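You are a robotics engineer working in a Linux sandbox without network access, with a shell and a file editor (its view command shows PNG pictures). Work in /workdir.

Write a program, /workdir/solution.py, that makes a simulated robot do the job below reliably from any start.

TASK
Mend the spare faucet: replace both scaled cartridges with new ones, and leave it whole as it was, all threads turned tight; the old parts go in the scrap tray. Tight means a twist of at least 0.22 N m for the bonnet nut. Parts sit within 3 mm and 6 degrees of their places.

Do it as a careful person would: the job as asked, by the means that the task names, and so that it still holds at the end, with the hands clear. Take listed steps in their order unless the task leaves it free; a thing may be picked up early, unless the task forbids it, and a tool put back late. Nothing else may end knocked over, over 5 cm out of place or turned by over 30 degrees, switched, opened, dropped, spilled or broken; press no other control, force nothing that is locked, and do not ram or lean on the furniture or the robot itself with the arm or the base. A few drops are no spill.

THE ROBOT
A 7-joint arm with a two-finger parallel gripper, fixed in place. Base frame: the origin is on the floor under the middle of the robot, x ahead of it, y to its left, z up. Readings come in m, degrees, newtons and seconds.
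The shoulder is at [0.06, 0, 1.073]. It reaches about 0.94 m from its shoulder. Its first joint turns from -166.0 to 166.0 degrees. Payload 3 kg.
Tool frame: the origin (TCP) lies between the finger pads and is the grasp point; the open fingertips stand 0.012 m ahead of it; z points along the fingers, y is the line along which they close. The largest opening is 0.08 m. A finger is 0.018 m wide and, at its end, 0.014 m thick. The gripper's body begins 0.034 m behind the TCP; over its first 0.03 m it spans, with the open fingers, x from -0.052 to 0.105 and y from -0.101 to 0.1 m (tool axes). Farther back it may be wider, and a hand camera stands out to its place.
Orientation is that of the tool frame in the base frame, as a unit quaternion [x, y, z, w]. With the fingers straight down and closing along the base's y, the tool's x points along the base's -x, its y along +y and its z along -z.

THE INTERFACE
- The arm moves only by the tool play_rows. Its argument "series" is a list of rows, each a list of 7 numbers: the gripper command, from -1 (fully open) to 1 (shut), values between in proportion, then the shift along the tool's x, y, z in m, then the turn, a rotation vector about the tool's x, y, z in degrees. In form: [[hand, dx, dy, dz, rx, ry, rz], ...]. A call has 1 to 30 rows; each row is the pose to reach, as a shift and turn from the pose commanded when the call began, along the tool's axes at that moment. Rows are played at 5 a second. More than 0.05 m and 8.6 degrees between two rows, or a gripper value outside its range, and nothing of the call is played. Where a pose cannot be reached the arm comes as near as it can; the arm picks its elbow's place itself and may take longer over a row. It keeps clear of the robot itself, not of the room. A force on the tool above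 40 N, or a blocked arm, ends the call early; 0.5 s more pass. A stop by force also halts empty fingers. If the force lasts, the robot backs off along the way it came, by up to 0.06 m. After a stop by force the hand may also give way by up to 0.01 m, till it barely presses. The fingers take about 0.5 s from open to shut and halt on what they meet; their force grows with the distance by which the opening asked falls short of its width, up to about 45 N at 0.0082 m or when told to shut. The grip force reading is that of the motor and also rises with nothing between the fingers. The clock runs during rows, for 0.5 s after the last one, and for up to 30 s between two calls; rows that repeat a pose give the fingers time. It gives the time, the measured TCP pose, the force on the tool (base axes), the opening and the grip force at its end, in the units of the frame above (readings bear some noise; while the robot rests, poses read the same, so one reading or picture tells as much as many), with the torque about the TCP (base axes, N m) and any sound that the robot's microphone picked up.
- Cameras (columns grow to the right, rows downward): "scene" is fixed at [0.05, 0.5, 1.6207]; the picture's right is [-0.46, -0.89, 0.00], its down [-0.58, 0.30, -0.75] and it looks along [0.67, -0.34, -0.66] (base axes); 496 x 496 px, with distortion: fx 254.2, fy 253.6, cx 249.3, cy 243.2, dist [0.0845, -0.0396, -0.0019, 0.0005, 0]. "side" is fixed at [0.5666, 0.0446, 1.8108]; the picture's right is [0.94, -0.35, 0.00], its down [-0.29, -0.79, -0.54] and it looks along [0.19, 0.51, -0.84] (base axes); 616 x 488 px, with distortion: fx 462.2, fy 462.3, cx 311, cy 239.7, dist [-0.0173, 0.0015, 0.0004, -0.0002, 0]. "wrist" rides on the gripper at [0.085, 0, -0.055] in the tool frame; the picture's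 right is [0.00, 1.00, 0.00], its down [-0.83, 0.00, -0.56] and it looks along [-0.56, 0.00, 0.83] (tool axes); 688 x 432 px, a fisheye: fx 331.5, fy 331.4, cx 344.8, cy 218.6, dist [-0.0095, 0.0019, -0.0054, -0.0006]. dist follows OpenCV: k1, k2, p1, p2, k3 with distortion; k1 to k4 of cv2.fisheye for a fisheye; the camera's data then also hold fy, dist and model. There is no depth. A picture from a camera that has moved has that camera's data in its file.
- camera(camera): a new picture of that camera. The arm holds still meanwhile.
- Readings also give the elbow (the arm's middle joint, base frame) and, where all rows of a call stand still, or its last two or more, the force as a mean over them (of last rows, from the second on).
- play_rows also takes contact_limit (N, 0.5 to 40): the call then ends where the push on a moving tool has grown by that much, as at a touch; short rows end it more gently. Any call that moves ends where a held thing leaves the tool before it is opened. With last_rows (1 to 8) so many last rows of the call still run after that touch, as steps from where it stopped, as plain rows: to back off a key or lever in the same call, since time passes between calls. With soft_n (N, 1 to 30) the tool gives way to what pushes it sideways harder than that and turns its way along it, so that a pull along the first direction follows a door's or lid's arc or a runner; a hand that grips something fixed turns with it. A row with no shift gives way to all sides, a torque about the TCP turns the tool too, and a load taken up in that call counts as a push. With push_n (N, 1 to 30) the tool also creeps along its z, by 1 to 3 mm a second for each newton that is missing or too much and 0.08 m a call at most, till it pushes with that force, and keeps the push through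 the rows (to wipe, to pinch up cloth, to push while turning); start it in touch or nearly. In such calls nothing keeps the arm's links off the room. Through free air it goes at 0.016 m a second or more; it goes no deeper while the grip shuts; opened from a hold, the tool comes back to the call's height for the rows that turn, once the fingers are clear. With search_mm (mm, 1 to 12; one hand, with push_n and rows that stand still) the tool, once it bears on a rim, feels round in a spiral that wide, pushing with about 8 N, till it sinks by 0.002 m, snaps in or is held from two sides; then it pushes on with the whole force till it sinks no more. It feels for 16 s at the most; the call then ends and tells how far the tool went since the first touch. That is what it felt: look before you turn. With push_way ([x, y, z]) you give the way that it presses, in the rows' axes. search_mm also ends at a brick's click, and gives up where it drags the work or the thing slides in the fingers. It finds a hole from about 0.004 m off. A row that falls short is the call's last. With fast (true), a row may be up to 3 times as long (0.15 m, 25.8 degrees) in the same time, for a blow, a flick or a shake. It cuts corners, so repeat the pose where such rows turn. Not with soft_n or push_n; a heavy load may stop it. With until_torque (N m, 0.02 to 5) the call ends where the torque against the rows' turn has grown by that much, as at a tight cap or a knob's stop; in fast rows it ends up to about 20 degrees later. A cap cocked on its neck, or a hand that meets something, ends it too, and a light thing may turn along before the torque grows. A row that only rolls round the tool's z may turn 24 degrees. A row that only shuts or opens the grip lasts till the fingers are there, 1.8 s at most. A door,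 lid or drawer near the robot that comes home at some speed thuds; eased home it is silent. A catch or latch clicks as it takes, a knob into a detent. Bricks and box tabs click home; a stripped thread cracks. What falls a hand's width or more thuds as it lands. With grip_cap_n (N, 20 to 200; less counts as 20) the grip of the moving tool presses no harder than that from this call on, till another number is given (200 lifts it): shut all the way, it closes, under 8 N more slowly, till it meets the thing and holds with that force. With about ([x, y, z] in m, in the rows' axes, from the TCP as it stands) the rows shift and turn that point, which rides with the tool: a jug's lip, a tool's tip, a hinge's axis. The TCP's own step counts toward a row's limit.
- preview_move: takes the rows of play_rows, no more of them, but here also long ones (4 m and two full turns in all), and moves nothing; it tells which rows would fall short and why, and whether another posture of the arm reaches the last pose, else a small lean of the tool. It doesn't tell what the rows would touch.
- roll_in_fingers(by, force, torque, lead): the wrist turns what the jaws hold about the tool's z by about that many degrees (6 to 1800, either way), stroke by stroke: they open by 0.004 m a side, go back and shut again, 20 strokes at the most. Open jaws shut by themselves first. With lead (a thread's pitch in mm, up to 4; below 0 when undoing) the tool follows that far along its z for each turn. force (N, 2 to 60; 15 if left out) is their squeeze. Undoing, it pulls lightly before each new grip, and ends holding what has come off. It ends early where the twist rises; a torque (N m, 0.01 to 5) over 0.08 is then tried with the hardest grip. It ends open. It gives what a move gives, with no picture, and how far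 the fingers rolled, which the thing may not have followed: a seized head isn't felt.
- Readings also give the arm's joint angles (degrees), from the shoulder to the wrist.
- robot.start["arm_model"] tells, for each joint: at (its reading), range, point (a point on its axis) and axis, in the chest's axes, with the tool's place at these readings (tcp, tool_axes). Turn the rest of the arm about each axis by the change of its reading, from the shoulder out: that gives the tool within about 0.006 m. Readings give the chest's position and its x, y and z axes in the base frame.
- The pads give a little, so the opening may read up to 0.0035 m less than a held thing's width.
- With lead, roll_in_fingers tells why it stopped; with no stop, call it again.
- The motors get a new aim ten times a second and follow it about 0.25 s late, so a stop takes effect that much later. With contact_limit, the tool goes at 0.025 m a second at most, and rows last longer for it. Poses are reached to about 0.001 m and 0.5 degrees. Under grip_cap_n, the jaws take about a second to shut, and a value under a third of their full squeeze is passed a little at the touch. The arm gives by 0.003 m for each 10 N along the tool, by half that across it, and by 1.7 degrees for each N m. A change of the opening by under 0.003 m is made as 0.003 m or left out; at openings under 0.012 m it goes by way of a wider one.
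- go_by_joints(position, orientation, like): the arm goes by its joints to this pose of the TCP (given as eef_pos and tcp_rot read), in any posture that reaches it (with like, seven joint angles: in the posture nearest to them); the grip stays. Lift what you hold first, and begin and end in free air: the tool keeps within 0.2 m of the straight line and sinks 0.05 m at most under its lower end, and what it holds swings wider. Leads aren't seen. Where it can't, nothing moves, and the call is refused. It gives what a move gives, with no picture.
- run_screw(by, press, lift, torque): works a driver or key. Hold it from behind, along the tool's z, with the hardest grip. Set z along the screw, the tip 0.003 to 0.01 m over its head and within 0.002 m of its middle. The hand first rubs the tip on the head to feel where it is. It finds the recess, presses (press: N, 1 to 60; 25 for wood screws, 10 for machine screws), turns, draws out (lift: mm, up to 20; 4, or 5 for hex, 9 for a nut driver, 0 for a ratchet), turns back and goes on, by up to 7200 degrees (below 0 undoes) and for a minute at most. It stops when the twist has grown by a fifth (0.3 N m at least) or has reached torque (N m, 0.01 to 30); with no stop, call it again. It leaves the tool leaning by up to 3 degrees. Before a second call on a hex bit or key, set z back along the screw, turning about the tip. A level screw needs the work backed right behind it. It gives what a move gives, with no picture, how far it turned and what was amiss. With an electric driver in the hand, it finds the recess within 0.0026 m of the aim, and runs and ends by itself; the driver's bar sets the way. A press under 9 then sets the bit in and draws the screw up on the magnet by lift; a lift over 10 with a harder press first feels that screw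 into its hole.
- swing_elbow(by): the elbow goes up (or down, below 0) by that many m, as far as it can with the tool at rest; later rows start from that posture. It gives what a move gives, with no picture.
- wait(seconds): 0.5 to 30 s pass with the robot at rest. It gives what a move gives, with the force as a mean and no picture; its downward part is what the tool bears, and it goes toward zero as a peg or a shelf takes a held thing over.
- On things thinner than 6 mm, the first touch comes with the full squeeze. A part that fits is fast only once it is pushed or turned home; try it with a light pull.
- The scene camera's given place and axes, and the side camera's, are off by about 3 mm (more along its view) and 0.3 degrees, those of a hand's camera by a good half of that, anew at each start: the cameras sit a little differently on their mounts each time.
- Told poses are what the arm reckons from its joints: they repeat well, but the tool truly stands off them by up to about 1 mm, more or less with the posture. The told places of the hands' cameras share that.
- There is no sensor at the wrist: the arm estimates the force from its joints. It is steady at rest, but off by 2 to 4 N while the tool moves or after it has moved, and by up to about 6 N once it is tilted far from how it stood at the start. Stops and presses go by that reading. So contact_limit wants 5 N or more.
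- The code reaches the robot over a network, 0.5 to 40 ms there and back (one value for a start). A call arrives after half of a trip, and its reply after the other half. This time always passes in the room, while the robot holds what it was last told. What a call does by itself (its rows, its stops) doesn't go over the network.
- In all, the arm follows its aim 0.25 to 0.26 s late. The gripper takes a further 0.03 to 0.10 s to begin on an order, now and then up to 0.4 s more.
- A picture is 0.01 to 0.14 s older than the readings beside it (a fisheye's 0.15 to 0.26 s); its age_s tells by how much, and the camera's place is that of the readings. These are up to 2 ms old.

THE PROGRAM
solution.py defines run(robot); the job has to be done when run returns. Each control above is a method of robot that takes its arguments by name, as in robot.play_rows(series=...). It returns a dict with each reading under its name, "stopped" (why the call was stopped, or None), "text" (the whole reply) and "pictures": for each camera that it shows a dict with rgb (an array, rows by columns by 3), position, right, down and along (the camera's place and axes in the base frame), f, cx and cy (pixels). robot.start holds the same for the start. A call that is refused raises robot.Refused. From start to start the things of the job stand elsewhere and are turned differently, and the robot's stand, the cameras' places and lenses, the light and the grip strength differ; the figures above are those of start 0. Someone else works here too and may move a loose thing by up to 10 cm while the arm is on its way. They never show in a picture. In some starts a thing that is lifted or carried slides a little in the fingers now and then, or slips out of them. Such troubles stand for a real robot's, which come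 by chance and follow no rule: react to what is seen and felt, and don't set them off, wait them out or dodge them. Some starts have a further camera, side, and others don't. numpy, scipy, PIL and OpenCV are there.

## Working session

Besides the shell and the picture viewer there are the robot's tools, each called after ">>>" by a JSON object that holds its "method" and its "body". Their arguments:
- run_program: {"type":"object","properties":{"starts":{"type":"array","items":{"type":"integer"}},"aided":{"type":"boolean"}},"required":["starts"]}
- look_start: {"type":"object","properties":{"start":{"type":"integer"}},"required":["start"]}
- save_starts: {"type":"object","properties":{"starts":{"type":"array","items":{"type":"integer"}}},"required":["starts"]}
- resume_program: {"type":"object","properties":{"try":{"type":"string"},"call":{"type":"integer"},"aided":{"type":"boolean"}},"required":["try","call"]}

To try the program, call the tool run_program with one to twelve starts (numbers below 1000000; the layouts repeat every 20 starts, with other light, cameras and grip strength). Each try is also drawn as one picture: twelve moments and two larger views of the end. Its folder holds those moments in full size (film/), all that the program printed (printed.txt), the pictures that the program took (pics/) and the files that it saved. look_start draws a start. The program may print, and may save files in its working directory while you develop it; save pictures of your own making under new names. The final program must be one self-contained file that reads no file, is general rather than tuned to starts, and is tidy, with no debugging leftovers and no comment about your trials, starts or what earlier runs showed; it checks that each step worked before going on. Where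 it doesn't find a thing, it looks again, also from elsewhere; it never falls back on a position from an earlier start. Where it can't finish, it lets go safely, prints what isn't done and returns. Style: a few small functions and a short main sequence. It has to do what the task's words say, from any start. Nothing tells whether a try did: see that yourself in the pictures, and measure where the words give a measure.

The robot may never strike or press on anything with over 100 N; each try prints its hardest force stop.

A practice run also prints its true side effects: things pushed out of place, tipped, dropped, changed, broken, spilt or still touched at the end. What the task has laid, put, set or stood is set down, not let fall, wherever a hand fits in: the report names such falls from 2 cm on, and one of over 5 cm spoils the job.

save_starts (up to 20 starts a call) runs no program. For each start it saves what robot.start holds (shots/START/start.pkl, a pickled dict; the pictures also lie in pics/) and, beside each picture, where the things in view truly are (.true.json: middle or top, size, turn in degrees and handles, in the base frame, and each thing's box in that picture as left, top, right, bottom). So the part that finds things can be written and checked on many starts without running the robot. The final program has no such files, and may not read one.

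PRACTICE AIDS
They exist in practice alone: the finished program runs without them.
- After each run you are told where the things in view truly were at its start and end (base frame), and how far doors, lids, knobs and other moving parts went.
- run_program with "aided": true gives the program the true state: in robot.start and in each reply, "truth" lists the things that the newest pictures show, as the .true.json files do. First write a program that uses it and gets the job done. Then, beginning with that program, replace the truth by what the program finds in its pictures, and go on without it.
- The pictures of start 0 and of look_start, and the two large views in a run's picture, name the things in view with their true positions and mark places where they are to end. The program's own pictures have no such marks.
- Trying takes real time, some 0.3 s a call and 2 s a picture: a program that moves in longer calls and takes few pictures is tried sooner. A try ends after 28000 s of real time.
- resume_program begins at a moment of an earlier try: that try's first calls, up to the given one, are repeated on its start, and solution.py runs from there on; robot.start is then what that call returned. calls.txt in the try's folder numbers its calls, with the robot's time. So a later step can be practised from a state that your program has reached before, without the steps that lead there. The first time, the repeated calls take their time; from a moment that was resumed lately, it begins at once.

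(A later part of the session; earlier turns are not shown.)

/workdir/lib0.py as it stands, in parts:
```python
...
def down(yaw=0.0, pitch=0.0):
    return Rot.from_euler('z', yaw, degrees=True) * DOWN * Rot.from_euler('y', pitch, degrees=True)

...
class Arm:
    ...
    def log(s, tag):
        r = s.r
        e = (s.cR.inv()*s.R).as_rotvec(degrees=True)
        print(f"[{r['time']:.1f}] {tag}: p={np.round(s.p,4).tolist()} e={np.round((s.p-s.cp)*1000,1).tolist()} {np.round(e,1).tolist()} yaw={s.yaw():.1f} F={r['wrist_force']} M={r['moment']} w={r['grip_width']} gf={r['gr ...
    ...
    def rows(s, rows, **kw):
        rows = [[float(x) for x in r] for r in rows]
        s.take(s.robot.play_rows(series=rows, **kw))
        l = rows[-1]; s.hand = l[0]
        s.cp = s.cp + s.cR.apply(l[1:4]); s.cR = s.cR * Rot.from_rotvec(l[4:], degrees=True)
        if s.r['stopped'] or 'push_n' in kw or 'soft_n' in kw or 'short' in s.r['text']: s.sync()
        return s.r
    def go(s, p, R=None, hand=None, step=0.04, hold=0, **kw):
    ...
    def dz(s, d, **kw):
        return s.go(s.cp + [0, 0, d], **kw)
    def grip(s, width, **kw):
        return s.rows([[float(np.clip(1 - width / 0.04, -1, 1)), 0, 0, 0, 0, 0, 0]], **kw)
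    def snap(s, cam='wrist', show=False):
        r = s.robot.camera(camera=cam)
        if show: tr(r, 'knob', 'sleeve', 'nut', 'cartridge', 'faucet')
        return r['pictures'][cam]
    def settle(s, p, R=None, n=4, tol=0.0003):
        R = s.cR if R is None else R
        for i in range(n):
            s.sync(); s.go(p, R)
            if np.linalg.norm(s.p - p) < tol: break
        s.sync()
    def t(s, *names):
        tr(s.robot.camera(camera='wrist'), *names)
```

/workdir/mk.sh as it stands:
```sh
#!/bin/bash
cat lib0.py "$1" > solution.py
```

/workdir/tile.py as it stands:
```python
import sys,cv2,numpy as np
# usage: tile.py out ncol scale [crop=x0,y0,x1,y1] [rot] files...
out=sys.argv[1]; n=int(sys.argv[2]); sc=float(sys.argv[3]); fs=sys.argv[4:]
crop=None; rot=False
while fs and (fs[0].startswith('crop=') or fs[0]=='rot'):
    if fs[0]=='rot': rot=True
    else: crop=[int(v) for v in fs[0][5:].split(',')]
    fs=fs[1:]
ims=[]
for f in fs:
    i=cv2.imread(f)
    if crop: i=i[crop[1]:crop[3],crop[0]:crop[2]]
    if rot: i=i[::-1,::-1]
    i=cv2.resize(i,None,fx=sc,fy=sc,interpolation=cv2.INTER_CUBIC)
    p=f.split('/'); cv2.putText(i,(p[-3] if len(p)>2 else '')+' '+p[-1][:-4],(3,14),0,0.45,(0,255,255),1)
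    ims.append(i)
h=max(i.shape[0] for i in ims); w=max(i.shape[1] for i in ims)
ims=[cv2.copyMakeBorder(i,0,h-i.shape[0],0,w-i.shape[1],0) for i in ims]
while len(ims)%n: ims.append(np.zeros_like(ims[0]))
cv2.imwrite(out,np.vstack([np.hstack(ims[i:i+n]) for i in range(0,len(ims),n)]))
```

>>> {"method": "resume_program", "body": {"try": "010_start18", "call": 209, "aided": true}}

```text
start 18: the program ran to its end; ended at 225 s after 45 calls; force stops 0; side effects: none; picture: runs/011_start18/film.png
truly, at the start (base frame, m): spare faucet middle [0.475, 0.342, 0.919], turned -91.0 degrees; brass cartridge middle [0.44, 0.527, 0.894], turned 126.0 degrees; trim sleeve middle [0.506, 0.417, 0.928], turned -91.0 degrees; brass cartridge middle [0.623, 0.443, 0.894], turned -165.0 degrees; trim sleeve middle [0.503, 0.267, 0.928], turned -91.0 degrees; hot knob middle [0.506, 0.417, 0.968], turned -91.0 degrees; cold knob middle [0.503, 0.267, 0.968], turned -91.0 degrees; scrap tray top [0.47, 0.13, 0.864], turned -80.0 degrees
truly, at the end (base frame, m): spare faucet middle [0.475, 0.342, 0.919], turned -91.0 degrees; brass cartridge middle [0.44, 0.527, 0.894], turned 126.0 degrees; trim sleeve middle [0.506, 0.416, 0.928], turned -91.0 degrees; brass cartridge middle [0.623, 0.443, 0.894], turned -165.0 degrees; trim sleeve middle [0.593, 0.12, 0.882], turned -90.0 degrees; hot knob middle [0.506, 0.416, 0.968], turned -91.0 degrees; bonnet nut middle [0.407, 0.223, 0.873], turned 144.0 degrees; cold knob middle [0.598, 0.24, 0.877], turned -91.0 degrees; scaled cartridge middle [0.47, 0.13, 0.898], turned -91.0 degrees; scrap tray top [0.47, 0.13, 0.864], turned -80.0 degrees; cartridge holder middle [0.555, 0.545, 0.871], turned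 -90.0 degrees; saturday morning lid middle [0.673, 0.601, 0.884], turned to -0.0 degrees (shut 0.0, open 110.0); vitamin tablet middle [0.676, 0.53, 0.867], turned -90.0 degrees; vitamin tablet middle [0.676, 0.502, 0.867], turned -90.0 degrees; vitamin tablet middle [0.676, 0.474, 0.867], turned -90.0 degrees; friday morning lid middle [0.673, 0.627, 0.884], turned to -0.0 degrees (shut 0.0, open 110.0)
truly, parts that move: top right bench drawer slides from 0 (shut) to 359 (open) mm: 0 at the start, 0 to 0 on the way, 0 at the end; saturday morning lid turns from 0 (shut) to 110 (open) degrees: -0 at the start, -0 to -0 on the way, -0 at the end; friday morning lid turns from 0 (shut) to 110 (open) degrees: -0 at the start, -0 to -0 on the way, -0 at the end
21, 0.8999] e=[0.0, 0.1, -0.1] [0.0, 0.0, 0.0] yaw=0.1 F=[-1.1, -1.2, 0.6] M=[0.11, -0.16, 0.01] w=0.035 gf=39.1 
[194.6] touch: p=[0.4069, 0.2222, 0.8825] e=[0.0, 0.0, 0.0] [0.0, 0.0, 0.0] yaw=0.2 F=[0.4, -1.3, 1.9] M=[0.08, -0.04, -0.02] w=0.035 gf=39.0 stopped in row 1: the force on the tool changed by as much as was asked; the commanded pose now lies on the row's line, as far along as the tool got
[195.5] open: p=[0.4068, 0.2222, 0.8824] e=[-0.1, 0.0, -0.1] [0.0, 0.0, 0.0] yaw=0.2 F=[0.7, -1.4, 0.8] M=[0.11, -0.06, -0.03] w=0.0479 gf=0.0 
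    bonnet nut [0.407, 0.223, 0.873] [0.036, 0.036, 0.027] 144.0 0 [0.86, 0.887]
[204.4] at stem: p=[0.5029, 0.2663, 0.9619] e=[-0.1, -0.2, -0.1] [0.0, 0.0, 0.0] yaw=89.7 F=[-0.9, -0.2, 2.3] M=[-0.06, -0.09, 0.05] w=0.032 gf=0.1 
[205.4] grip: p=[0.503, 0.2663, 0.962] e=[0.0, -0.2, 0.0] [0.0, 0.0, 0.0] yaw=89.7 F=[-0.8, -0.2, 2.3] M=[-0.08, -0.08, 0.06] w=0.0079 gf=38.9 
[206.2] pull: p=[0.5028, 0.2662, 0.9621] e=[-0.2, -0.3, -2.9] [0.0, 0.0, 0.0] yaw=89.7 F=[0.1, 0.4, -5.1] M=[-0.06, -0.12, 0.06] w=0.0079 gf=39.5 
[206.9] pull: p=[0.5028, 0.2663, 0.9663] e=[-0.2, -0.2, -1.7] [-0.2, 0.0, 0.0] yaw=89.7 F=[-0.4, -0.9, -6.0] M=[0.08, -0.01, -0.09] w=0.0079 gf=39.4 
[207.6] pull: p=[0.5026, 0.2663, 0.9693] e=[-0.4, -0.2, -1.7] [0.0, 0.0, 0.0] yaw=89.7 F=[0.1, -1.4, -6.6] M=[0.06, 0.04, -0.1] w=0.0079 gf=39.1 
[208.3] pull: p=[0.5028, 0.2664, 0.9719] e=[-0.2, -0.1, -2.1] [0.0, 0.0, 0.0] yaw=89.7 F=[-0.2, -1.3, -6.3] M=[0.08, -0.06, -0.03] w=0.0079 gf=39.1 
[209.1] pull: p=[0.5031, 0.2664, 0.975] e=[0.1, -0.1, -2.0] [0.0, 0.0, 0.0] yaw=89.7 F=[-0.1, -1.0, -6.7] M=[0.08, -0.03, -0.16] w=0.0079 gf=39.1 
    scaled cartridge [0.503, 0.266, 0.953] [0.018, 0.018, 0.068] -91.0 0 [0.919, 0.987]
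[209.8] up: p=[0.5035, 0.2667, 1.013] e=[0.5, 0.2, 1.0] [0.0, 0.0, 0.0] yaw=89.7 F=[0.8, -0.6, -0.4] M=[0.04, 0.02, -0.12] w=0.0079 gf=39.4 
    scaled cartridge [0.503, 0.267, 0.991] [0.018, 0.018, 0.068] -92.0 0 [0.957, 1.025]
[212.2] a: p=[0.4705, 0.1302, 0.9353] e=[0.5, 0.2, 0.3] [-0.2, -0.1, -0.1] yaw=90.1 F=[1.1, -1.6, 0.7] M=[0.09, 0.02, -0.05] w=0.0079 gf=38.8 
[213.7] touch: p=[0.4708, 0.1304, 0.9201] e=[0.0, 0.0, 0.0] [0.0, 0.0, 0.0] yaw=90.1 F=[0.9, -1.2, -0.1] M=[0.09, 0.11, 0.07] w=0.0079 gf=38.8 stopped in row 1: the force on the tool changed by as much as was asked; the commanded pose now lies on the row's line, as far along as the tool got
    scaled cartridge [0.47, 0.13, 0.898] [0.018, 0.018, 0.068] -91.0 0 [0.864, 0.932]
```

```bash
cd /workdir; tail -1 runs/011_start18/calls.txt; python3 tile.py v/a.png 2 1.3 rot $(ls runs/011_start18/pics/*_wrist.png | tail -n 11 | sed -n '2,4p;6,7p;9,11p'); cat > e9.py <<'EOF'

def run(robot):
    a = Arm(robot); a.hand = 0.25
    a.go([0.44, 0.527, 0.95]); a.settle(np.array([0.44, 0.527, 0.945]), down(90)); a.snap()
    a.go([0.44, 0.527, 0.916], contact_limit=6); a.log('at'); a.snap()
    a.grip(0); a.log('grip'); a.snap()
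    a.dz(0.03); a.t('brass')
    a.go([0.44, 0.527, 1.06]); a.go([0.503, 0.2665, 1.06]); a.go([0.503, 0.2665, 1.0]);
    a.settle(np.array([0.503, 0.2665, 0.992]), down(90)); a.log('over'); a.t('brass')
    for i in range(12):
        a.dz(-0.003); a.log('in')
    a.t('brass')
    a.grip(0.03); a.dz(0.03); a.t('brass')
EOF
./mk.sh e9.py
```

```text
254 225.4 s camera
```

View /workdir/v/a.png

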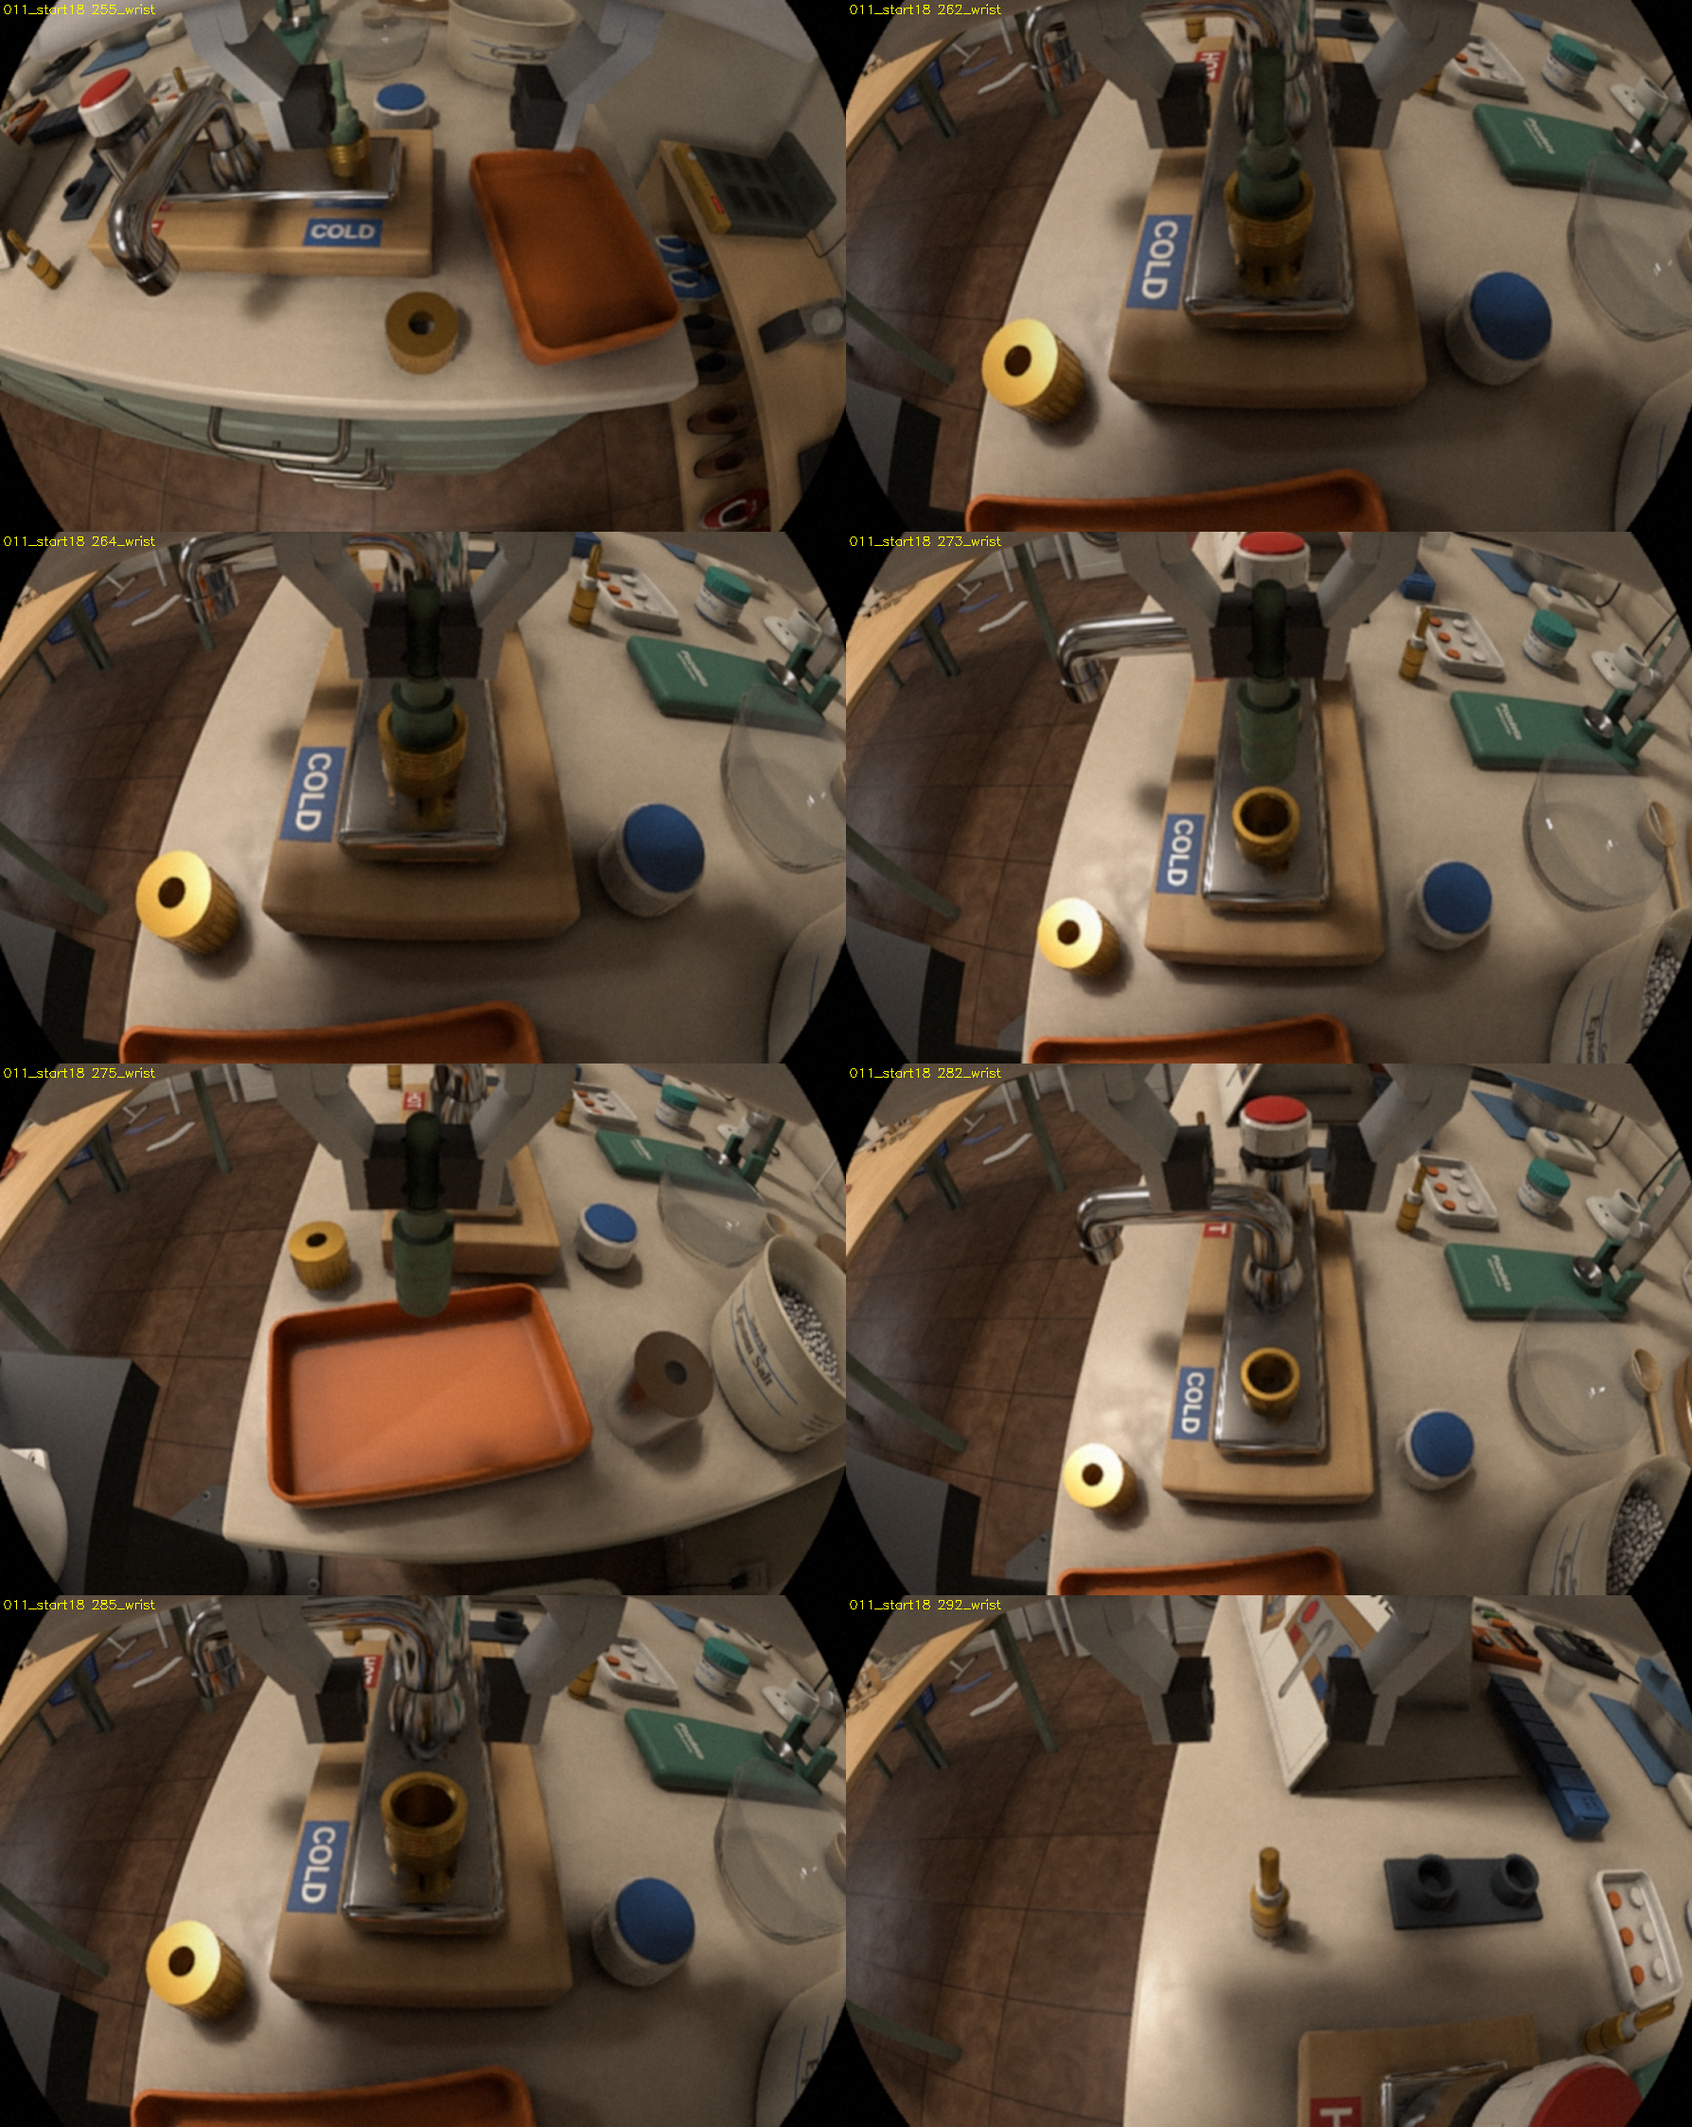

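>>> {"method": "resume_program", "body": {"try": "011_start18", "call": 254, "aided": true}}

```text
start 18: the program ran to its end; ended at 249 s after 32 calls; force stops 0; side effects: none; picture: runs/012_start18/film.png
truly, at the start (base frame, m): spare faucet middle [0.475, 0.342, 0.919], turned -91.0 degrees; brass cartridge middle [0.44, 0.527, 0.894], turned 126.0 degrees; trim sleeve middle [0.506, 0.417, 0.928], turned -91.0 degrees; brass cartridge middle [0.623, 0.443, 0.894], turned -165.0 degrees; trim sleeve middle [0.503, 0.267, 0.928], turned -91.0 degrees; hot knob middle [0.506, 0.417, 0.968], turned -91.0 degrees; cold knob middle [0.503, 0.267, 0.968], turned -91.0 degrees; scrap tray top [0.47, 0.13, 0.864], turned -80.0 degrees
truly, at the end (base frame, m): spare faucet middle [0.475, 0.342, 0.919], turned -91.0 degrees; brass cartridge middle [0.503, 0.267, 0.943], turned 124.0 degrees; trim sleeve middle [0.506, 0.416, 0.928], turned -91.0 degrees; brass cartridge middle [0.623, 0.443, 0.894], turned -165.0 degrees; trim sleeve middle [0.593, 0.12, 0.882], turned -90.0 degrees; hot knob middle [0.506, 0.416, 0.968], turned -91.0 degrees; bonnet nut middle [0.407, 0.223, 0.873], turned 140.0 degrees; cold knob middle [0.598, 0.24, 0.877], turned -91.0 degrees; scaled cartridge middle [0.47, 0.13, 0.898], turned -91.0 degrees; scrap tray top [0.47, 0.13, 0.864], turned -80.0 degrees; scrap tray middle [0.47, 0.13, 0.872], turned -80.0 degrees; glass blending bowl middle [0.712, 0.272, 0.885], turned -90.0 degrees; salt crock middle [0.72, 0.135, 0.898], turned -90.0 degrees; top right bench drawer middle [0.566, 0.346, 0.714], slid to 0.0 (shut 0.0, open 0.359); vitamin tablet middle [0.676, 0.474, 0.867], turned -90.0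 degrees; tablet press middle [0.75, 0.38, 0.886], turned -90.0 degrees
truly, parts that move: top right bench drawer slides from 0 (shut) to 359 (open) mm: 0 at the start, 0 to 0 on the way, 0 at the end; saturday morning lid turns from 0 (shut) to 110 (open) degrees: -0 at the start, -0 to -0 on the way, -0 at the end; friday morning lid turns from 0 (shut) to 110 (open) degrees: -0 at the start, -0 to -0 on the way, -0 at the end; thursday morning lid turns from 0 (shut) to 110 (open) degrees: -0 at the start, -0 to -0 on the way, -0 at the end
0.924] [0.018, 0.018, 0.068] 125.0 0 [0.89, 0.958]
    brass cartridge [0.623, 0.443, 0.894] [0.018, 0.018, 0.068] -165.0 0 [0.86, 0.928]
[237.8] over: p=[0.5028, 0.2666, 0.9921] e=[0.0, 0.0, 0.0] [0.0, 0.0, 0.0] yaw=90.2 F=[0.2, -1.5, 0.3] M=[0.21, 0.01, 0.04] w=0.0079 gf=39.0 
    brass cartridge [0.503, 0.267, 0.97] [0.018, 0.018, 0.068] 124.0 0 [0.936, 1.004]
    brass cartridge [0.623, 0.443, 0.894] [0.018, 0.018, 0.068] -165.0 0 [0.86, 0.928]
[238.5] in: p=[0.503, 0.2668, 0.9885] e=[0.2, 0.2, -0.6] [0.0, 0.0, 0.0] yaw=90.2 F=[0.6, -1.2, 0.4] M=[0.12, -0.05, 0.07] w=0.0079 gf=38.7 
[239.3] in: p=[0.503, 0.2666, 0.9857] e=[0.2, 0.0, -0.4] [0.0, 0.0, 0.0] yaw=90.2 F=[0.5, -1.3, 0.6] M=[0.06, -0.01, 0.03] w=0.0079 gf=39.0 
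[240.0] in: p=[0.5031, 0.2667, 0.9833] e=[0.3, 0.1, 0.2] [0.0, 0.0, 0.0] yaw=90.2 F=[1.0, -1.5, 0.9] M=[0.15, 0.11, 0.05] w=0.0079 gf=38.4 
[240.7] in: p=[0.503, 0.2664, 0.9808] e=[0.2, -0.2, 0.7] [0.0, 0.0, 0.0] yaw=90.2 F=[1.0, -1.3, 2.5] M=[0.12, 0.22, 0.1] w=0.0079 gf=38.9 
[241.4] in: p=[0.5031, 0.2664, 0.9807] e=[0.3, -0.2, 3.6] [-0.0, 0.2, -0.0] yaw=90.2 F=[-0.8, -2.3, 10.3] M=[0.07, 0.28, 0.08] w=0.0079 gf=38.8 
[242.2] in: p=[0.5033, 0.2666, 0.9792] e=[0.5, 0.0, 5.1] [0.2, 0.0, 0.0] yaw=90.2 F=[0.2, -2.4, 12.0] M=[0.04, 0.12, -0.04] w=0.0079 gf=39.4 
[242.9] in: p=[0.5031, 0.2666, 0.9763] e=[0.3, 0.0, 5.2] [0.2, 0.0, 0.0] yaw=90.2 F=[0.1, -2.4, 12.7] M=[0.05, 0.06, 0.13] w=0.0079 gf=39.1 
[243.6] in: p=[0.5031, 0.2667, 0.9758] e=[0.3, 0.1, 7.7] [0.3, 0.0, 0.1] yaw=90.1 F=[-1.3, -3.3, 16.9] M=[0.07, 0.09, 0.08] w=0.0079 gf=39.1 
[244.4] in: p=[0.5037, 0.2668, 0.9742] e=[0.9, 0.2, 9.1] [0.3, 0.2, 0.1] yaw=90.1 F=[-2.4, -3.9, 20.6] M=[-0.08, 0.15, 0.05] w=0.0079 gf=39.1 
[245.1] in: p=[0.5037, 0.267, 0.9712] e=[0.9, 0.4, 9.1] [0.3, 0.2, 0.1] yaw=90.1 F=[-3.2, -4.4, 20.6] M=[0.04, 0.09, 0.11] w=0.0079 gf=39.1 
[245.8] in: p=[0.5035, 0.2669, 0.9686] e=[0.7, 0.3, 9.5] [0.2, 0.2, 0.1] yaw=90.1 F=[-2.9, -3.9, 19.7] M=[0.05, 0.12, 0.13] w=0.0079 gf=39.2 
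[246.6] in: p=[0.5037, 0.2671, 0.9657] e=[0.9, 0.5, 9.6] [0.2, 0.2, 0.1] yaw=90.1 F=[-3.1, -4.1, 20.1] M=[0.07, 0.17, 0.14] w=0.0079 gf=39.2 
    brass cartridge [0.503, 0.267, 0.943] [0.018, 0.018, 0.068] 124.0 1 [0.909, 0.978]
    brass cartridge [0.623, 0.443, 0.894] [0.018, 0.018, 0.068] -165.0 0 [0.86, 0.928]
    brass cartridge [0.503, 0.267, 0.943] [0.018, 0.018, 0.068] 124.0 1 [0.909, 0.978]
    brass cartridge [0.623, 0.443, 0.894] [0.018, 0.018, 0.068] -165.0 0 [0.86, 0.928]
```

```bash
cd /workdir; tail -1 runs/012_start18/calls.txt; cat > e10.py <<'EOF'

def run(robot):
    a = Arm(robot); a.hand = 0.25
    a.settle(np.array([0.503, 0.2667, 0.99]), down(90)); a.go([0.503, 0.2667, 0.9655]); a.grip(0)
    a.rows([[1,0,0,0,0,0,0]]*15, push_n=28); a.log('push'); a.t('brass')
    a.rows([[1,0,0,0,0,0,0]]*10, push_n=28); a.log('push')
    a.grip(0.03); a.log('open'); a.dz(0.06); a.t('brass')
    a.go([0.43, 0.225, 1.02], down(0), hand=-0.4); a.settle(np.array([0.407, 0.2226, 0.93]), down(0)); a.snap()
    a.go([0.407, 0.2226, 0.8825], contact_limit=6); a.grip(0); a.log('nut'); a.snap()
    a.dz(0.13); a.go([0.503, 0.2667, 1.02], down(90)); a.settle(np.array([0.503, 0.2667, 1.005]), down(150)); a.t('nut')
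    a.go([0.503, 0.2667, 0.94], contact_limit=6); a.log('on'); a.t('nut')
    for k in range(3):
        a.rows([[1,0,0,0,0,0,20*i] for i in (1,2,3)], push_n=6); a.log('turn'); a.t('nut')
        a.grip(0.046); a.log('open')
        a.rows([[a.hand,0,0,0,0,0,-20*i] for i in (1,2,3)])
        a.grip(0)
EOF
./mk.sh e10.py
```

```text
286 249.1 s camera
```

>>> {"method": "resume_program", "body": {"try": "012_start18", "call": 286, "aided": true}}

```text
start 18: the program ran to its end; ended at 297 s after 44 calls; force stops 0; side effects: fc nut cold is still touched; picture: runs/013_start18/film.png
truly, at the start (base frame, m): spare faucet middle [0.475, 0.342, 0.919], turned -91.0 degrees; brass cartridge middle [0.44, 0.527, 0.894], turned 126.0 degrees; trim sleeve middle [0.506, 0.417, 0.928], turned -91.0 degrees; brass cartridge middle [0.623, 0.443, 0.894], turned -165.0 degrees; trim sleeve middle [0.503, 0.267, 0.928], turned -91.0 degrees; hot knob middle [0.506, 0.417, 0.968], turned -91.0 degrees; cold knob middle [0.503, 0.267, 0.968], turned -91.0 degrees; scrap tray top [0.47, 0.13, 0.864], turned -80.0 degrees
truly, at the end (base frame, m): spare faucet middle [0.475, 0.342, 0.919], turned -91.0 degrees; brass cartridge middle [0.503, 0.267, 0.94], turned 124.0 degrees; trim sleeve middle [0.506, 0.416, 0.928], turned -91.0 degrees; brass cartridge middle [0.623, 0.443, 0.894], turned -165.0 degrees; trim sleeve middle [0.593, 0.12, 0.882], turned -90.0 degrees; hot knob middle [0.506, 0.416, 0.968], turned -91.0 degrees; bonnet nut middle [0.503, 0.266, 0.936], turned 108.0 degrees; cold knob middle [0.598, 0.24, 0.877], turned -91.0 degrees; scaled cartridge middle [0.47, 0.13, 0.898], turned -91.0 degrees; scrap tray top [0.47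, 0.13, 0.864], turned -80.0 degrees; scrap tray middle [0.47, 0.13, 0.872], turned -80.0 degrees; glass blending bowl middle [0.712, 0.272, 0.885], turned -90.0 degrees; top right bench drawer middle [0.566, 0.346, 0.714], slid to 0.0 (shut 0.0, open 0.359); salt crock middle [0.72, 0.135, 0.898], turned -90.0 degrees; vitamin tablet middle [0.676, 0.474, 0.867], turned -90.0 degrees; tablet press middle [0.75, 0.38, 0.886], turned -90.0 degrees
truly, parts that move: saturday morning lid turns from 0 (shut) to 110 (open) degrees: -0 at the start, -0 to -0 on the way, -0 at the end; friday morning lid turns from 0 (shut) to 110 (open) degrees: -0 at the start, -0 to -0 on the way, -0 at the end; top right bench drawer slides from 0 (shut) to 359 (open) mm: 0 at the start, 0 to 0 on the way, 0 at the end
[257.3] push: p=[0.5038, 0.2669, 0.9623] e=[0.0, 0.0, 0.0] [0.0, 0.0, 0.0] yaw=90.3 F=[-5.9, -6.3, 29.4] M=[0.11, 0.15, -0.01] w=0.0079 gf=39.1 
    brass cartridge [0.503, 0.267, 0.94] [0.018, 0.018, 0.068] 124.0 1 [0.906, 0.974]
    brass cartridge [0.623, 0.443, 0.894] [0.018, 0.018, 0.068] -165.0 0 [0.86, 0.928]
[259.8] push: p=[0.5038, 0.267, 0.9622] e=[0.0, 0.0, 0.0] [0.0, 0.0, 0.0] yaw=90.3 F=[-5.2, -5.9, 27.2] M=[0.18, 0.13, 0.01] w=0.0079 gf=38.9 
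[261.2] open: p=[0.5046, 0.267, 0.962] e=[0.8, 0.0, -0.2] [-0.0, 0.0, 0.0] yaw=90.3 F=[-0.4, -1.8, 1.7] M=[0.17, -0.07, 0.0] w=0.0297 gf=0.0 
    brass cartridge [0.503, 0.267, 0.94] [0.018, 0.018, 0.068] 124.0 1 [0.906, 0.974]
    brass cartridge [0.623, 0.443, 0.894] [0.018, 0.018, 0.068] -165.0 0 [0.86, 0.928]
[271.1] nut: p=[0.4067, 0.2223, 0.8824] e=[-0.3, -0.3, -0.1] [0.0, 0.1, 0.0] yaw=-0.1 F=[1.2, -1.6, 0.7] M=[0.13, 0.18, 0.09] w=0.0347 gf=39.1 
    bonnet nut [0.503, 0.267, 0.996] [0.036, 0.036, 0.027] -70.0 1 [0.982, 1.01]
[283.1] on: p=[0.5027, 0.2663, 0.9462] e=[0.0, 0.0, 0.0] [0.0, 0.0, 0.0] yaw=149.9 F=[-0.4, -1.0, 1.7] M=[0.03, -0.01, 0.08] w=0.0347 gf=39.0 stopped in row 2: the force on the tool changed by as much as was asked; the commanded pose now lies on the row's line, as far along as the tool got
    bonnet nut [0.503, 0.266, 0.937] [0.036, 0.036, 0.027] -70.0 0 [0.924, 0.951]
[284.4] turn: p=[0.5029, 0.2664, 0.9458] e=[0.0, 0.0, 0.0] [0.0, 0.0, 0.0] yaw=89.9 F=[-0.5, -2.3, 5.8] M=[0.21, 0.03, 0.04] w=0.0347 gf=39.2 
    bonnet nut [0.503, 0.266, 0.937] [0.036, 0.036, 0.027] -130.0 0 [0.923, 0.95]
[285.6] open: p=[0.5028, 0.2664, 0.9457] e=[-0.1, 0.0, -0.1] [-0.2, 0.2, 0.2] yaw=89.7 F=[0.5, -1.1, 1.0] M=[0.16, 0.01, 0.08] w=0.0455 gf=0.1 
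[289.0] turn: p=[0.5027, 0.266, 0.9433] e=[0.0, 0.0, 0.0] [0.0, 0.0, 0.0] yaw=90.0 F=[-0.4, -1.9, 5.7] M=[0.14, 0.15, 0.04] w=0.0353 gf=38.9 
    bonnet nut [0.503, 0.266, 0.936] [0.036, 0.036, 0.027] 170.0 0 [0.923, 0.95]
[290.4] open: p=[0.5027, 0.2659, 0.9433] e=[0.0, -0.1, 0.0] [-0.0, -0.0, 0.2] yaw=89.8 F=[0.9, -1.4, 1.0] M=[0.17, 0.12, 0.01] w=0.0465 gf=0.2 
[293.7] turn: p=[0.5028, 0.2667, 0.9407] e=[0.0, 0.0, 0.0] [0.0, 0.0, 0.0] yaw=89.7 F=[-1.4, -1.4, 5.8] M=[0.04, 0.03, 0.01] w=0.0353 gf=39.0 
    bonnet nut [0.503, 0.266, 0.936] [0.036, 0.036, 0.027] 109.0 0 [0.923, 0.95]
[295.1] open: p=[0.5028, 0.2667, 0.9406] e=[0.0, 0.0, -0.1] [0.0, 0.0, 0.0] yaw=89.7 F=[-0.2, -1.2, 1.1] M=[0.04, -0.04, 0.0] w=0.0465 gf=0.1
```

```bash
cd /workdir; grep -v '0.623, 0.443' runs/013_start18/printed.txt | cut -c1-330; tail -1 runs/013_start18/calls.txt
```

```text
[257.3] push: p=[0.5038, 0.2669, 0.9623] e=[0.0, 0.0, 0.0] [0.0, 0.0, 0.0] yaw=90.3 F=[-5.9, -6.3, 29.4] M=[0.11, 0.15, -0.01] w=0.0079 gf=39.1 
    brass cartridge [0.503, 0.267, 0.94] [0.018, 0.018, 0.068] 124.0 1 [0.906, 0.974]
[259.8] push: p=[0.5038, 0.267, 0.9622] e=[0.0, 0.0, 0.0] [0.0, 0.0, 0.0] yaw=90.3 F=[-5.2, -5.9, 27.2] M=[0.18, 0.13, 0.01] w=0.0079 gf=38.9 
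[261.2] open: p=[0.5046, 0.267, 0.962] e=[0.8, 0.0, -0.2] [-0.0, 0.0, 0.0] yaw=90.3 F=[-0.4, -1.8, 1.7] M=[0.17, -0.07, 0.0] w=0.0297 gf=0.0 
    brass cartridge [0.503, 0.267, 0.94] [0.018, 0.018, 0.068] 124.0 1 [0.906, 0.974]
[271.1] nut: p=[0.4067, 0.2223, 0.8824] e=[-0.3, -0.3, -0.1] [0.0, 0.1, 0.0] yaw=-0.1 F=[1.2, -1.6, 0.7] M=[0.13, 0.18, 0.09] w=0.0347 gf=39.1 
    bonnet nut [0.503, 0.267, 0.996] [0.036, 0.036, 0.027] -70.0 1 [0.982, 1.01]
[283.1] on: p=[0.5027, 0.2663, 0.9462] e=[0.0, 0.0, 0.0] [0.0, 0.0, 0.0] yaw=149.9 F=[-0.4, -1.0, 1.7] M=[0.03, -0.01, 0.08] w=0.0347 gf=39.0 stopped in row 2: the force on the tool changed by as much as was asked; the commanded pose now lies on the row's line, as far along as the tool got
    bonnet nut [0.503, 0.266, 0.937] [0.036, 0.036, 0.027] -70.0 0 [0.924, 0.951]
[284.4] turn: p=[0.5029, 0.2664, 0.9458] e=[0.0, 0.0, 0.0] [0.0, 0.0, 0.0] yaw=89.9 F=[-0.5, -2.3, 5.8] M=[0.21, 0.03, 0.04] w=0.0347 gf=39.2 
    bonnet nut [0.503, 0.266, 0.937] [0.036, 0.036, 0.027] -130.0 0 [0.923, 0.95]
[285.6] open: p=[0.5028, 0.2664, 0.9457] e=[-0.1, 0.0, -0.1] [-0.2, 0.2, 0.2] yaw=89.7 F=[0.5, -1.1, 1.0] M=[0.16, 0.01, 0.08] w=0.0455 gf=0.1 
[289.0] turn: p=[0.5027, 0.266, 0.9433] e=[0.0, 0.0, 0.0] [0.0, 0.0, 0.0] yaw=90.0 F=[-0.4, -1.9, 5.7] M=[0.14, 0.15, 0.04] w=0.0353 gf=38.9 
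    bonnet nut [0.503, 0.266, 0.936] [0.036, 0.036, 0.027] 170.0 0 [0.923, 0.95]
[290.4] open: p=[0.5027, 0.2659, 0.9433] e=[0.0, -0.1, 0.0] [-0.0, -0.0, 0.2] yaw=89.8 F=[0.9, -1.4, 1.0] M=[0.17, 0.12, 0.01] w=0.0465 gf=0.2 
[293.7] turn: p=[0.5028, 0.2667, 0.9407] e=[0.0, 0.0, 0.0] [0.0, 0.0, 0.0] yaw=89.7 F=[-1.4, -1.4, 5.8] M=[0.04, 0.03, 0.01] w=0.0353 gf=39.0 
    bonnet nut [0.503, 0.266, 0.936] [0.036, 0.036, 0.027] 109.0 0 [0.923, 0.95]
[295.1] open: p=[0.5028, 0.2667, 0.9406] e=[0.0, 0.0, -0.1] [0.0, 0.0, 0.0] yaw=89.7 F=[-0.2, -1.2, 1.1] M=[0.04, -0.04, 0.0] w=0.0465 gf=0.1 
330 297.1 s play_rows
```

```bash
cd /workdir; cat > e11.py <<'EOF'

def run(robot):
    a = Arm(robot); a.grip(0.046)
    a.settle(np.array([0.5028, 0.2665, 0.945]), down(150)); a.log('s')
    for k in range(16):
        a.grip(0)
        R0 = a.cR
        a.rows([[1,0,0,0.00011*i,0,0,20*i] for i in (1,2,3)], until_torque=0.25); a.log('turn %d' % k)
        if a.r['stopped']: break
        a.grip(0.046)
        a.rows([[a.hand,0,0,-0.00011*i,0,0,-20*i] for i in (1,2,3)])
    a.t('nut', 'faucet')
    for k in range(14):
        a.rows([[1,0,0,0,0,0,1.0]]); a.log('tight')
        if k % 3 == 2: a.t('nut', 'faucet')
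EOF
./mk.sh e11.py
```

```text
(no output)
```

>>> {"method": "resume_program", "body": {"try": "013_start18", "call": 330, "aided": true}}

```text
start 18: the program ran to its end; ended at 376 s after 86 calls; force stops 0; side effects: fc nut cold is still touched; picture: runs/014_start18/film.png
truly, at the start (base frame, m): spare faucet middle [0.475, 0.342, 0.919], turned -91.0 degrees; brass cartridge middle [0.44, 0.527, 0.894], turned 126.0 degrees; trim sleeve middle [0.506, 0.417, 0.928], turned -91.0 degrees; brass cartridge middle [0.623, 0.443, 0.894], turned -165.0 degrees; trim sleeve middle [0.503, 0.267, 0.928], turned -91.0 degrees; hot knob middle [0.506, 0.417, 0.968], turned -91.0 degrees; cold knob middle [0.503, 0.267, 0.968], turned -91.0 degrees; scrap tray top [0.47, 0.13, 0.864], turned -80.0 degrees
truly, at the end (base frame, m): spare faucet middle [0.475, 0.342, 0.919], turned -91.0 degrees; brass cartridge middle [0.503, 0.267, 0.94], turned 123.0 degrees; trim sleeve middle [0.506, 0.416, 0.928], turned -91.0 degrees; brass cartridge middle [0.623, 0.443, 0.894], turned -165.0 degrees; trim sleeve middle [0.593, 0.12, 0.882], turned -90.0 degrees; hot knob middle [0.507, 0.416, 0.968], turned -91.0 degrees; bonnet nut middle [0.503, 0.266, 0.931], turned -86.0 degrees; cold knob middle [0.598, 0.24, 0.877], turned -91.0 degrees; scaled cartridge middle [0.47, 0.13, 0.898], turned -91.0 degrees; scrap tray top [0.47, 0.13, 0.864], turned -80.0 degrees; scrap tray middle [0.47, 0.13, 0.872], turned -80.0 degrees; glass blending bowl middle [0.712, 0.272, 0.885], turned -90.0 degrees; top right bench drawer middle [0.566, 0.346, 0.714], slid to 0.0 (shut 0.0, open 0.359); salt crock middle [0.72, 0.135, 0.898], turned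 -90.0 degrees; vitamin tablet middle [0.676, 0.474, 0.867], turned -90.0 degrees; tablet press middle [0.75, 0.38, 0.886], turned -90.0 degrees
truly, parts that move: top right bench drawer slides from 0 (shut) to 359 (open) mm: 0 at the start, 0 to 0 on the way, 0 at the end
] [0.0, 0.1, -1.2] yaw=146.8 F=[0.7, -0.9, 0.5] M=[-0.01, 0.09, 0.38] w=0.0343 gf=38.7 
[368.1] tight: p=[0.5031, 0.2663, 0.9456] e=[-0.1, 0.0, 0.0] [0.0, 0.1, -0.9] yaw=145.4 F=[0.8, -1.0, 0.4] M=[0.13, 0.09, 0.34] w=0.0343 gf=38.5 
    spare faucet [0.475, 0.342, 0.919] [0.25, 0.169, 0.118] -91.0 0 [0.86, 0.978]
    bonnet nut [0.503, 0.266, 0.931] [0.036, 0.036, 0.027] -80.0 0 [0.918, 0.945]
[368.9] tight: p=[0.5031, 0.2664, 0.9456] e=[-0.1, 0.1, 0.0] [0.0, 0.1, -1.1] yaw=144.7 F=[0.5, -1.3, 1.3] M=[0.1, 0.14, 0.31] w=0.0343 gf=39.2 
[369.6] tight: p=[0.503, 0.2664, 0.9456] e=[-0.2, 0.1, 0.0] [0.0, 0.1, -1.3] yaw=143.9 F=[0.7, -1.1, 0.6] M=[0.16, 0.03, 0.46] w=0.0343 gf=39.1 
[370.4] tight: p=[0.503, 0.2664, 0.9456] e=[-0.2, 0.1, 0.0] [0.0, 0.1, -1.2] yaw=142.8 F=[0.5, -0.6, 0.2] M=[0.09, -0.07, 0.47] w=0.0343 gf=39.1 
    spare faucet [0.475, 0.342, 0.919] [0.25, 0.169, 0.118] -91.0 0 [0.86, 0.978]
    bonnet nut [0.503, 0.266, 0.931] [0.036, 0.036, 0.027] -81.0 0 [0.918, 0.945]
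[371.1] tight: p=[0.5029, 0.2665, 0.9456] e=[-0.3, 0.2, 0.0] [0.0, 0.1, -1.3] yaw=141.9 F=[1.8, -0.6, -0.1] M=[0.15, 0.05, 0.58] w=0.0343 gf=39.2 
[371.9] tight: p=[0.5029, 0.2665, 0.9456] e=[-0.3, 0.2, 0.0] [0.0, 0.1, -1.1] yaw=140.7 F=[1.2, -0.5, 1.0] M=[-0.06, 0.19, 0.55] w=0.0343 gf=38.9 
[372.6] tight: p=[0.5028, 0.2665, 0.9456] e=[-0.4, 0.2, 0.0] [0.0, 0.1, -1.3] yaw=139.9 F=[0.9, -0.5, 1.1] M=[-0.05, 0.1, 0.62] w=0.0343 gf=38.6 
    spare faucet [0.475, 0.342, 0.919] [0.25, 0.169, 0.118] -91.0 0 [0.86, 0.978]
    bonnet nut [0.503, 0.266, 0.931] [0.036, 0.036, 0.027] -83.0 0 [0.918, 0.945]
[373.4] tight: p=[0.5028, 0.2666, 0.9456] e=[-0.4, 0.3, 0.0] [0.0, 0.1, -1.7] yaw=139.3 F=[1.2, -0.5, 1.3] M=[-0.18, 0.22, 0.66] w=0.0343 gf=38.8 
[374.1] tight: p=[0.5028, 0.2666, 0.9456] e=[-0.4, 0.3, 0.0] [0.1, 0.1, -1.6] yaw=138.2 F=[3.1, 0.8, 1.0] M=[-0.1, 0.1, 0.74] w=0.0343 gf=38.8 
[374.8] tight: p=[0.5027, 0.2667, 0.9456] e=[-0.5, 0.4, 0.0] [0.1, 0.1, -1.5] yaw=137.1 F=[0.7, -0.7, 1.0] M=[-0.09, -0.01, 0.69] w=0.0343 gf=38.2 
    spare faucet [0.475, 0.342, 0.919] [0.25, 0.169, 0.118] -91.0 0 [0.86, 0.978]
    bonnet nut [0.503, 0.266, 0.931] [0.036, 0.036, 0.027] -85.0 0 [0.918, 0.945]
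[375.6] tight: p=[0.5026, 0.2668, 0.9456] e=[-0.6, 0.5, 0.0] [-0.1, 0.1, -1.5] yaw=136.1 F=[0.9, -0.1, 1.0] M=[0.11, -0.14, 0.7] w=0.0347 gf=38.9 
[376.3] tight: p=[0.5026, 0.2668, 0.9456] e=[-0.6, 0.5, 0.0] [-0.0, 0.1, -1.5] yaw=135.1 F=[0.7, -0.5, 2.2] M=[-0.12, 0.32, 0.61] w=0.0347 gf=39.2
```

```bash
cd /workdir; cat runs/014_start18/printed.txt | cut -c1-360 | head -24; tail -1 runs/014_start18/calls.txt
```

```text
[301.0] s: p=[0.5023, 0.267, 0.9459] e=[0.0, 0.0, 0.0] [0.0, 0.0, 0.0] yaw=150.0 F=[1.4, 0.1, 1.0] M=[0.06, 0.08, 0.02] w=0.0462 gf=0.0 
[303.0] turn 0: p=[0.5028, 0.2672, 0.9455] e=[0.5, 0.2, -0.1] [0.0, 0.0, -0.2] yaw=90.2 F=[1.6, -0.1, 1.0] M=[0.0, 0.09, 0.0] w=0.0347 gf=39.9 
[307.7] turn 1: p=[0.5028, 0.2666, 0.9452] e=[0.5, -0.4, -0.4] [0.0, 0.0, -0.2] yaw=90.2 F=[0.7, -0.9, 0.4] M=[0.19, 0.03, 0.0] w=0.0347 gf=38.8 
[312.3] turn 2: p=[0.5027, 0.267, 0.9453] e=[0.4, 0.0, -0.3] [-0.1, -0.1, -0.0] yaw=90.0 F=[-0.3, -1.1, 0.2] M=[0.21, -0.04, -0.09] w=0.0343 gf=39.4 
[316.4] turn 3: p=[0.5027, 0.2666, 0.9448] e=[0.4, -0.4, -0.8] [-0.1, -0.1, -0.3] yaw=90.3 F=[1.5, -0.5, 0.2] M=[0.04, 0.06, -0.08] w=0.0343 gf=38.7 
[320.5] turn 4: p=[0.5027, 0.2664, 0.9451] e=[0.4, -0.6, -0.5] [-0.2, 0.0, -0.0] yaw=90.0 F=[1.0, -4.0, 0.0] M=[0.13, 0.1, -0.01] w=0.0343 gf=38.9 
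[324.6] turn 5: p=[0.5027, 0.2669, 0.945] e=[0.4, -0.1, -0.6] [-0.2, 0.0, -0.2] yaw=90.2 F=[0.8, -0.9, 0.3] M=[0.15, 0.06, -0.05] w=0.0343 gf=38.8 
[329.3] turn 6: p=[0.503, 0.2667, 0.9456] e=[0.7, -0.3, 0.0] [-0.2, 0.0, -0.0] yaw=90.0 F=[1.4, -1.0, 0.5] M=[0.21, 0.07, -0.09] w=0.0343 gf=39.0 
[333.2] turn 7: p=[0.5031, 0.2668, 0.9451] e=[0.8, -0.2, -0.5] [-0.2, 0.0, -0.0] yaw=90.0 F=[1.0, -1.0, 0.3] M=[0.16, 0.04, 0.0] w=0.0343 gf=39.1 
[337.1] turn 8: p=[0.5031, 0.2667, 0.9454] e=[0.8, -0.3, -0.2] [-0.2, 0.0, -0.0] yaw=90.0 F=[0.4, -1.5, 1.5] M=[0.07, 0.01, 0.0] w=0.0343 gf=38.9 
[341.2] turn 9: p=[0.5031, 0.2667, 0.945] e=[0.8, -0.3, -0.6] [-0.2, 0.0, -0.2] yaw=90.2 F=[0.2, -0.9, 1.4] M=[0.11, -0.09, -0.04] w=0.0343 gf=39.0 
[345.3] turn 10: p=[0.5031, 0.2666, 0.9455] e=[0.8, -0.4, -0.1] [-0.2, -0.1, -0.2] yaw=90.2 F=[1.7, -1.7, 0.6] M=[0.11, 0.15, -0.12] w=0.0343 gf=38.6 
[350.0] turn 11: p=[0.503, 0.2669, 0.9451] e=[0.7, -0.1, -0.5] [0.2, -0.0, -0.1] yaw=90.1 F=[0.9, -0.8, 1.9] M=[0.13, 0.05, -0.09] w=0.0343 gf=38.6 
[353.9] turn 12: p=[0.5032, 0.2666, 0.9451] e=[0.9, -0.4, -0.5] [-0.0, -0.0, 0.1] yaw=89.8 F=[0.5, -1.4, 1.5] M=[0.08, 0.0, -0.17] w=0.0343 gf=38.5 
[358.0] turn 13: p=[0.5031, 0.267, 0.9446] e=[0.8, 0.0, -1.0] [-0.2, 0.0, 0.1] yaw=89.8 F=[2.2, -1.3, 1.1] M=[0.15, 0.11, -0.05] w=0.0343 gf=39.1 
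[362.1] turn 14: p=[0.5031, 0.2671, 0.9456] e=[0.8, 0.1, 0.0] [-0.2, -0.1, -0.5] yaw=90.5 F=[1.1, -1.6, 2.4] M=[0.03, 0.19, 0.0] w=0.0343 gf=39.5 
[365.9] turn 15: p=[0.5032, 0.2663, 0.9456] e=[0.0, 0.0, 0.0] [0.0, 0.0, 0.0] yaw=147.6 F=[-0.1, -1.0, 2.3] M=[-0.05, 0.06, -0.13] w=0.0343 gf=39.2 stopped in row 2: the torque grew by the amount asked; the commanded pose is now the measured one
    spare faucet [0.475, 0.342, 0.919] [0.25, 0.169, 0.118] -91.0 0 [0.86, 0.978]
    bonnet nut [0.503, 0.266, 0.931] [0.036, 0.036, 0.027] -78.0 0 [0.918, 0.945]
[366.7] tight: p=[0.5032, 0.2663, 0.9456] e=[0.0, 0.0, 0.0] [-0.0, -0.0, -1.0] yaw=147.6 F=[0.2, -0.8, 0.8] M=[0.03, -0.17, 0.15] w=0.0343 gf=39.2 
[367.4] tight: p=[0.5032, 0.2663, 0.9456] e=[0.0, 0.0, 0.0] [0.0, 0.1, -1.2] yaw=146.8 F=[0.7, -0.9, 0.5] M=[-0.01, 0.09, 0.38] w=0.0343 gf=38.7 
[368.1] tight: p=[0.5031, 0.2663, 0.9456] e=[-0.1, 0.0, 0.0] [0.0, 0.1, -0.9] yaw=145.4 F=[0.8, -1.0, 0.4] M=[0.13, 0.09, 0.34] w=0.0343 gf=38.5 
    spare faucet [0.475, 0.342, 0.919] [0.25, 0.169, 0.118] -91.0 0 [0.86, 0.978]
    bonnet nut [0.503, 0.266, 0.931] [0.036, 0.036, 0.027] -80.0 0 [0.918, 0.945]
416 376.3 s play_rows
```

```bash
cd /workdir; cat > e12.py <<'EOF'

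def run(robot):
    a = Arm(robot)
    for k in range(8):
        a.rows([[1,0,0,0,0,0,3.0]]); a.log('tight')
    a.t('nut', 'faucet')
    a.grip(0.046); a.log('open'); a.t('nut'); a.grip(0); a.log('shut')
    for k in range(14):
        a.rows([[1,0,0,0,0,0,-1.5]]); a.log('loose')
        if k % 4 == 3: a.t('nut')
EOF
./mk.sh e12.py
```

```text
(no output)
```

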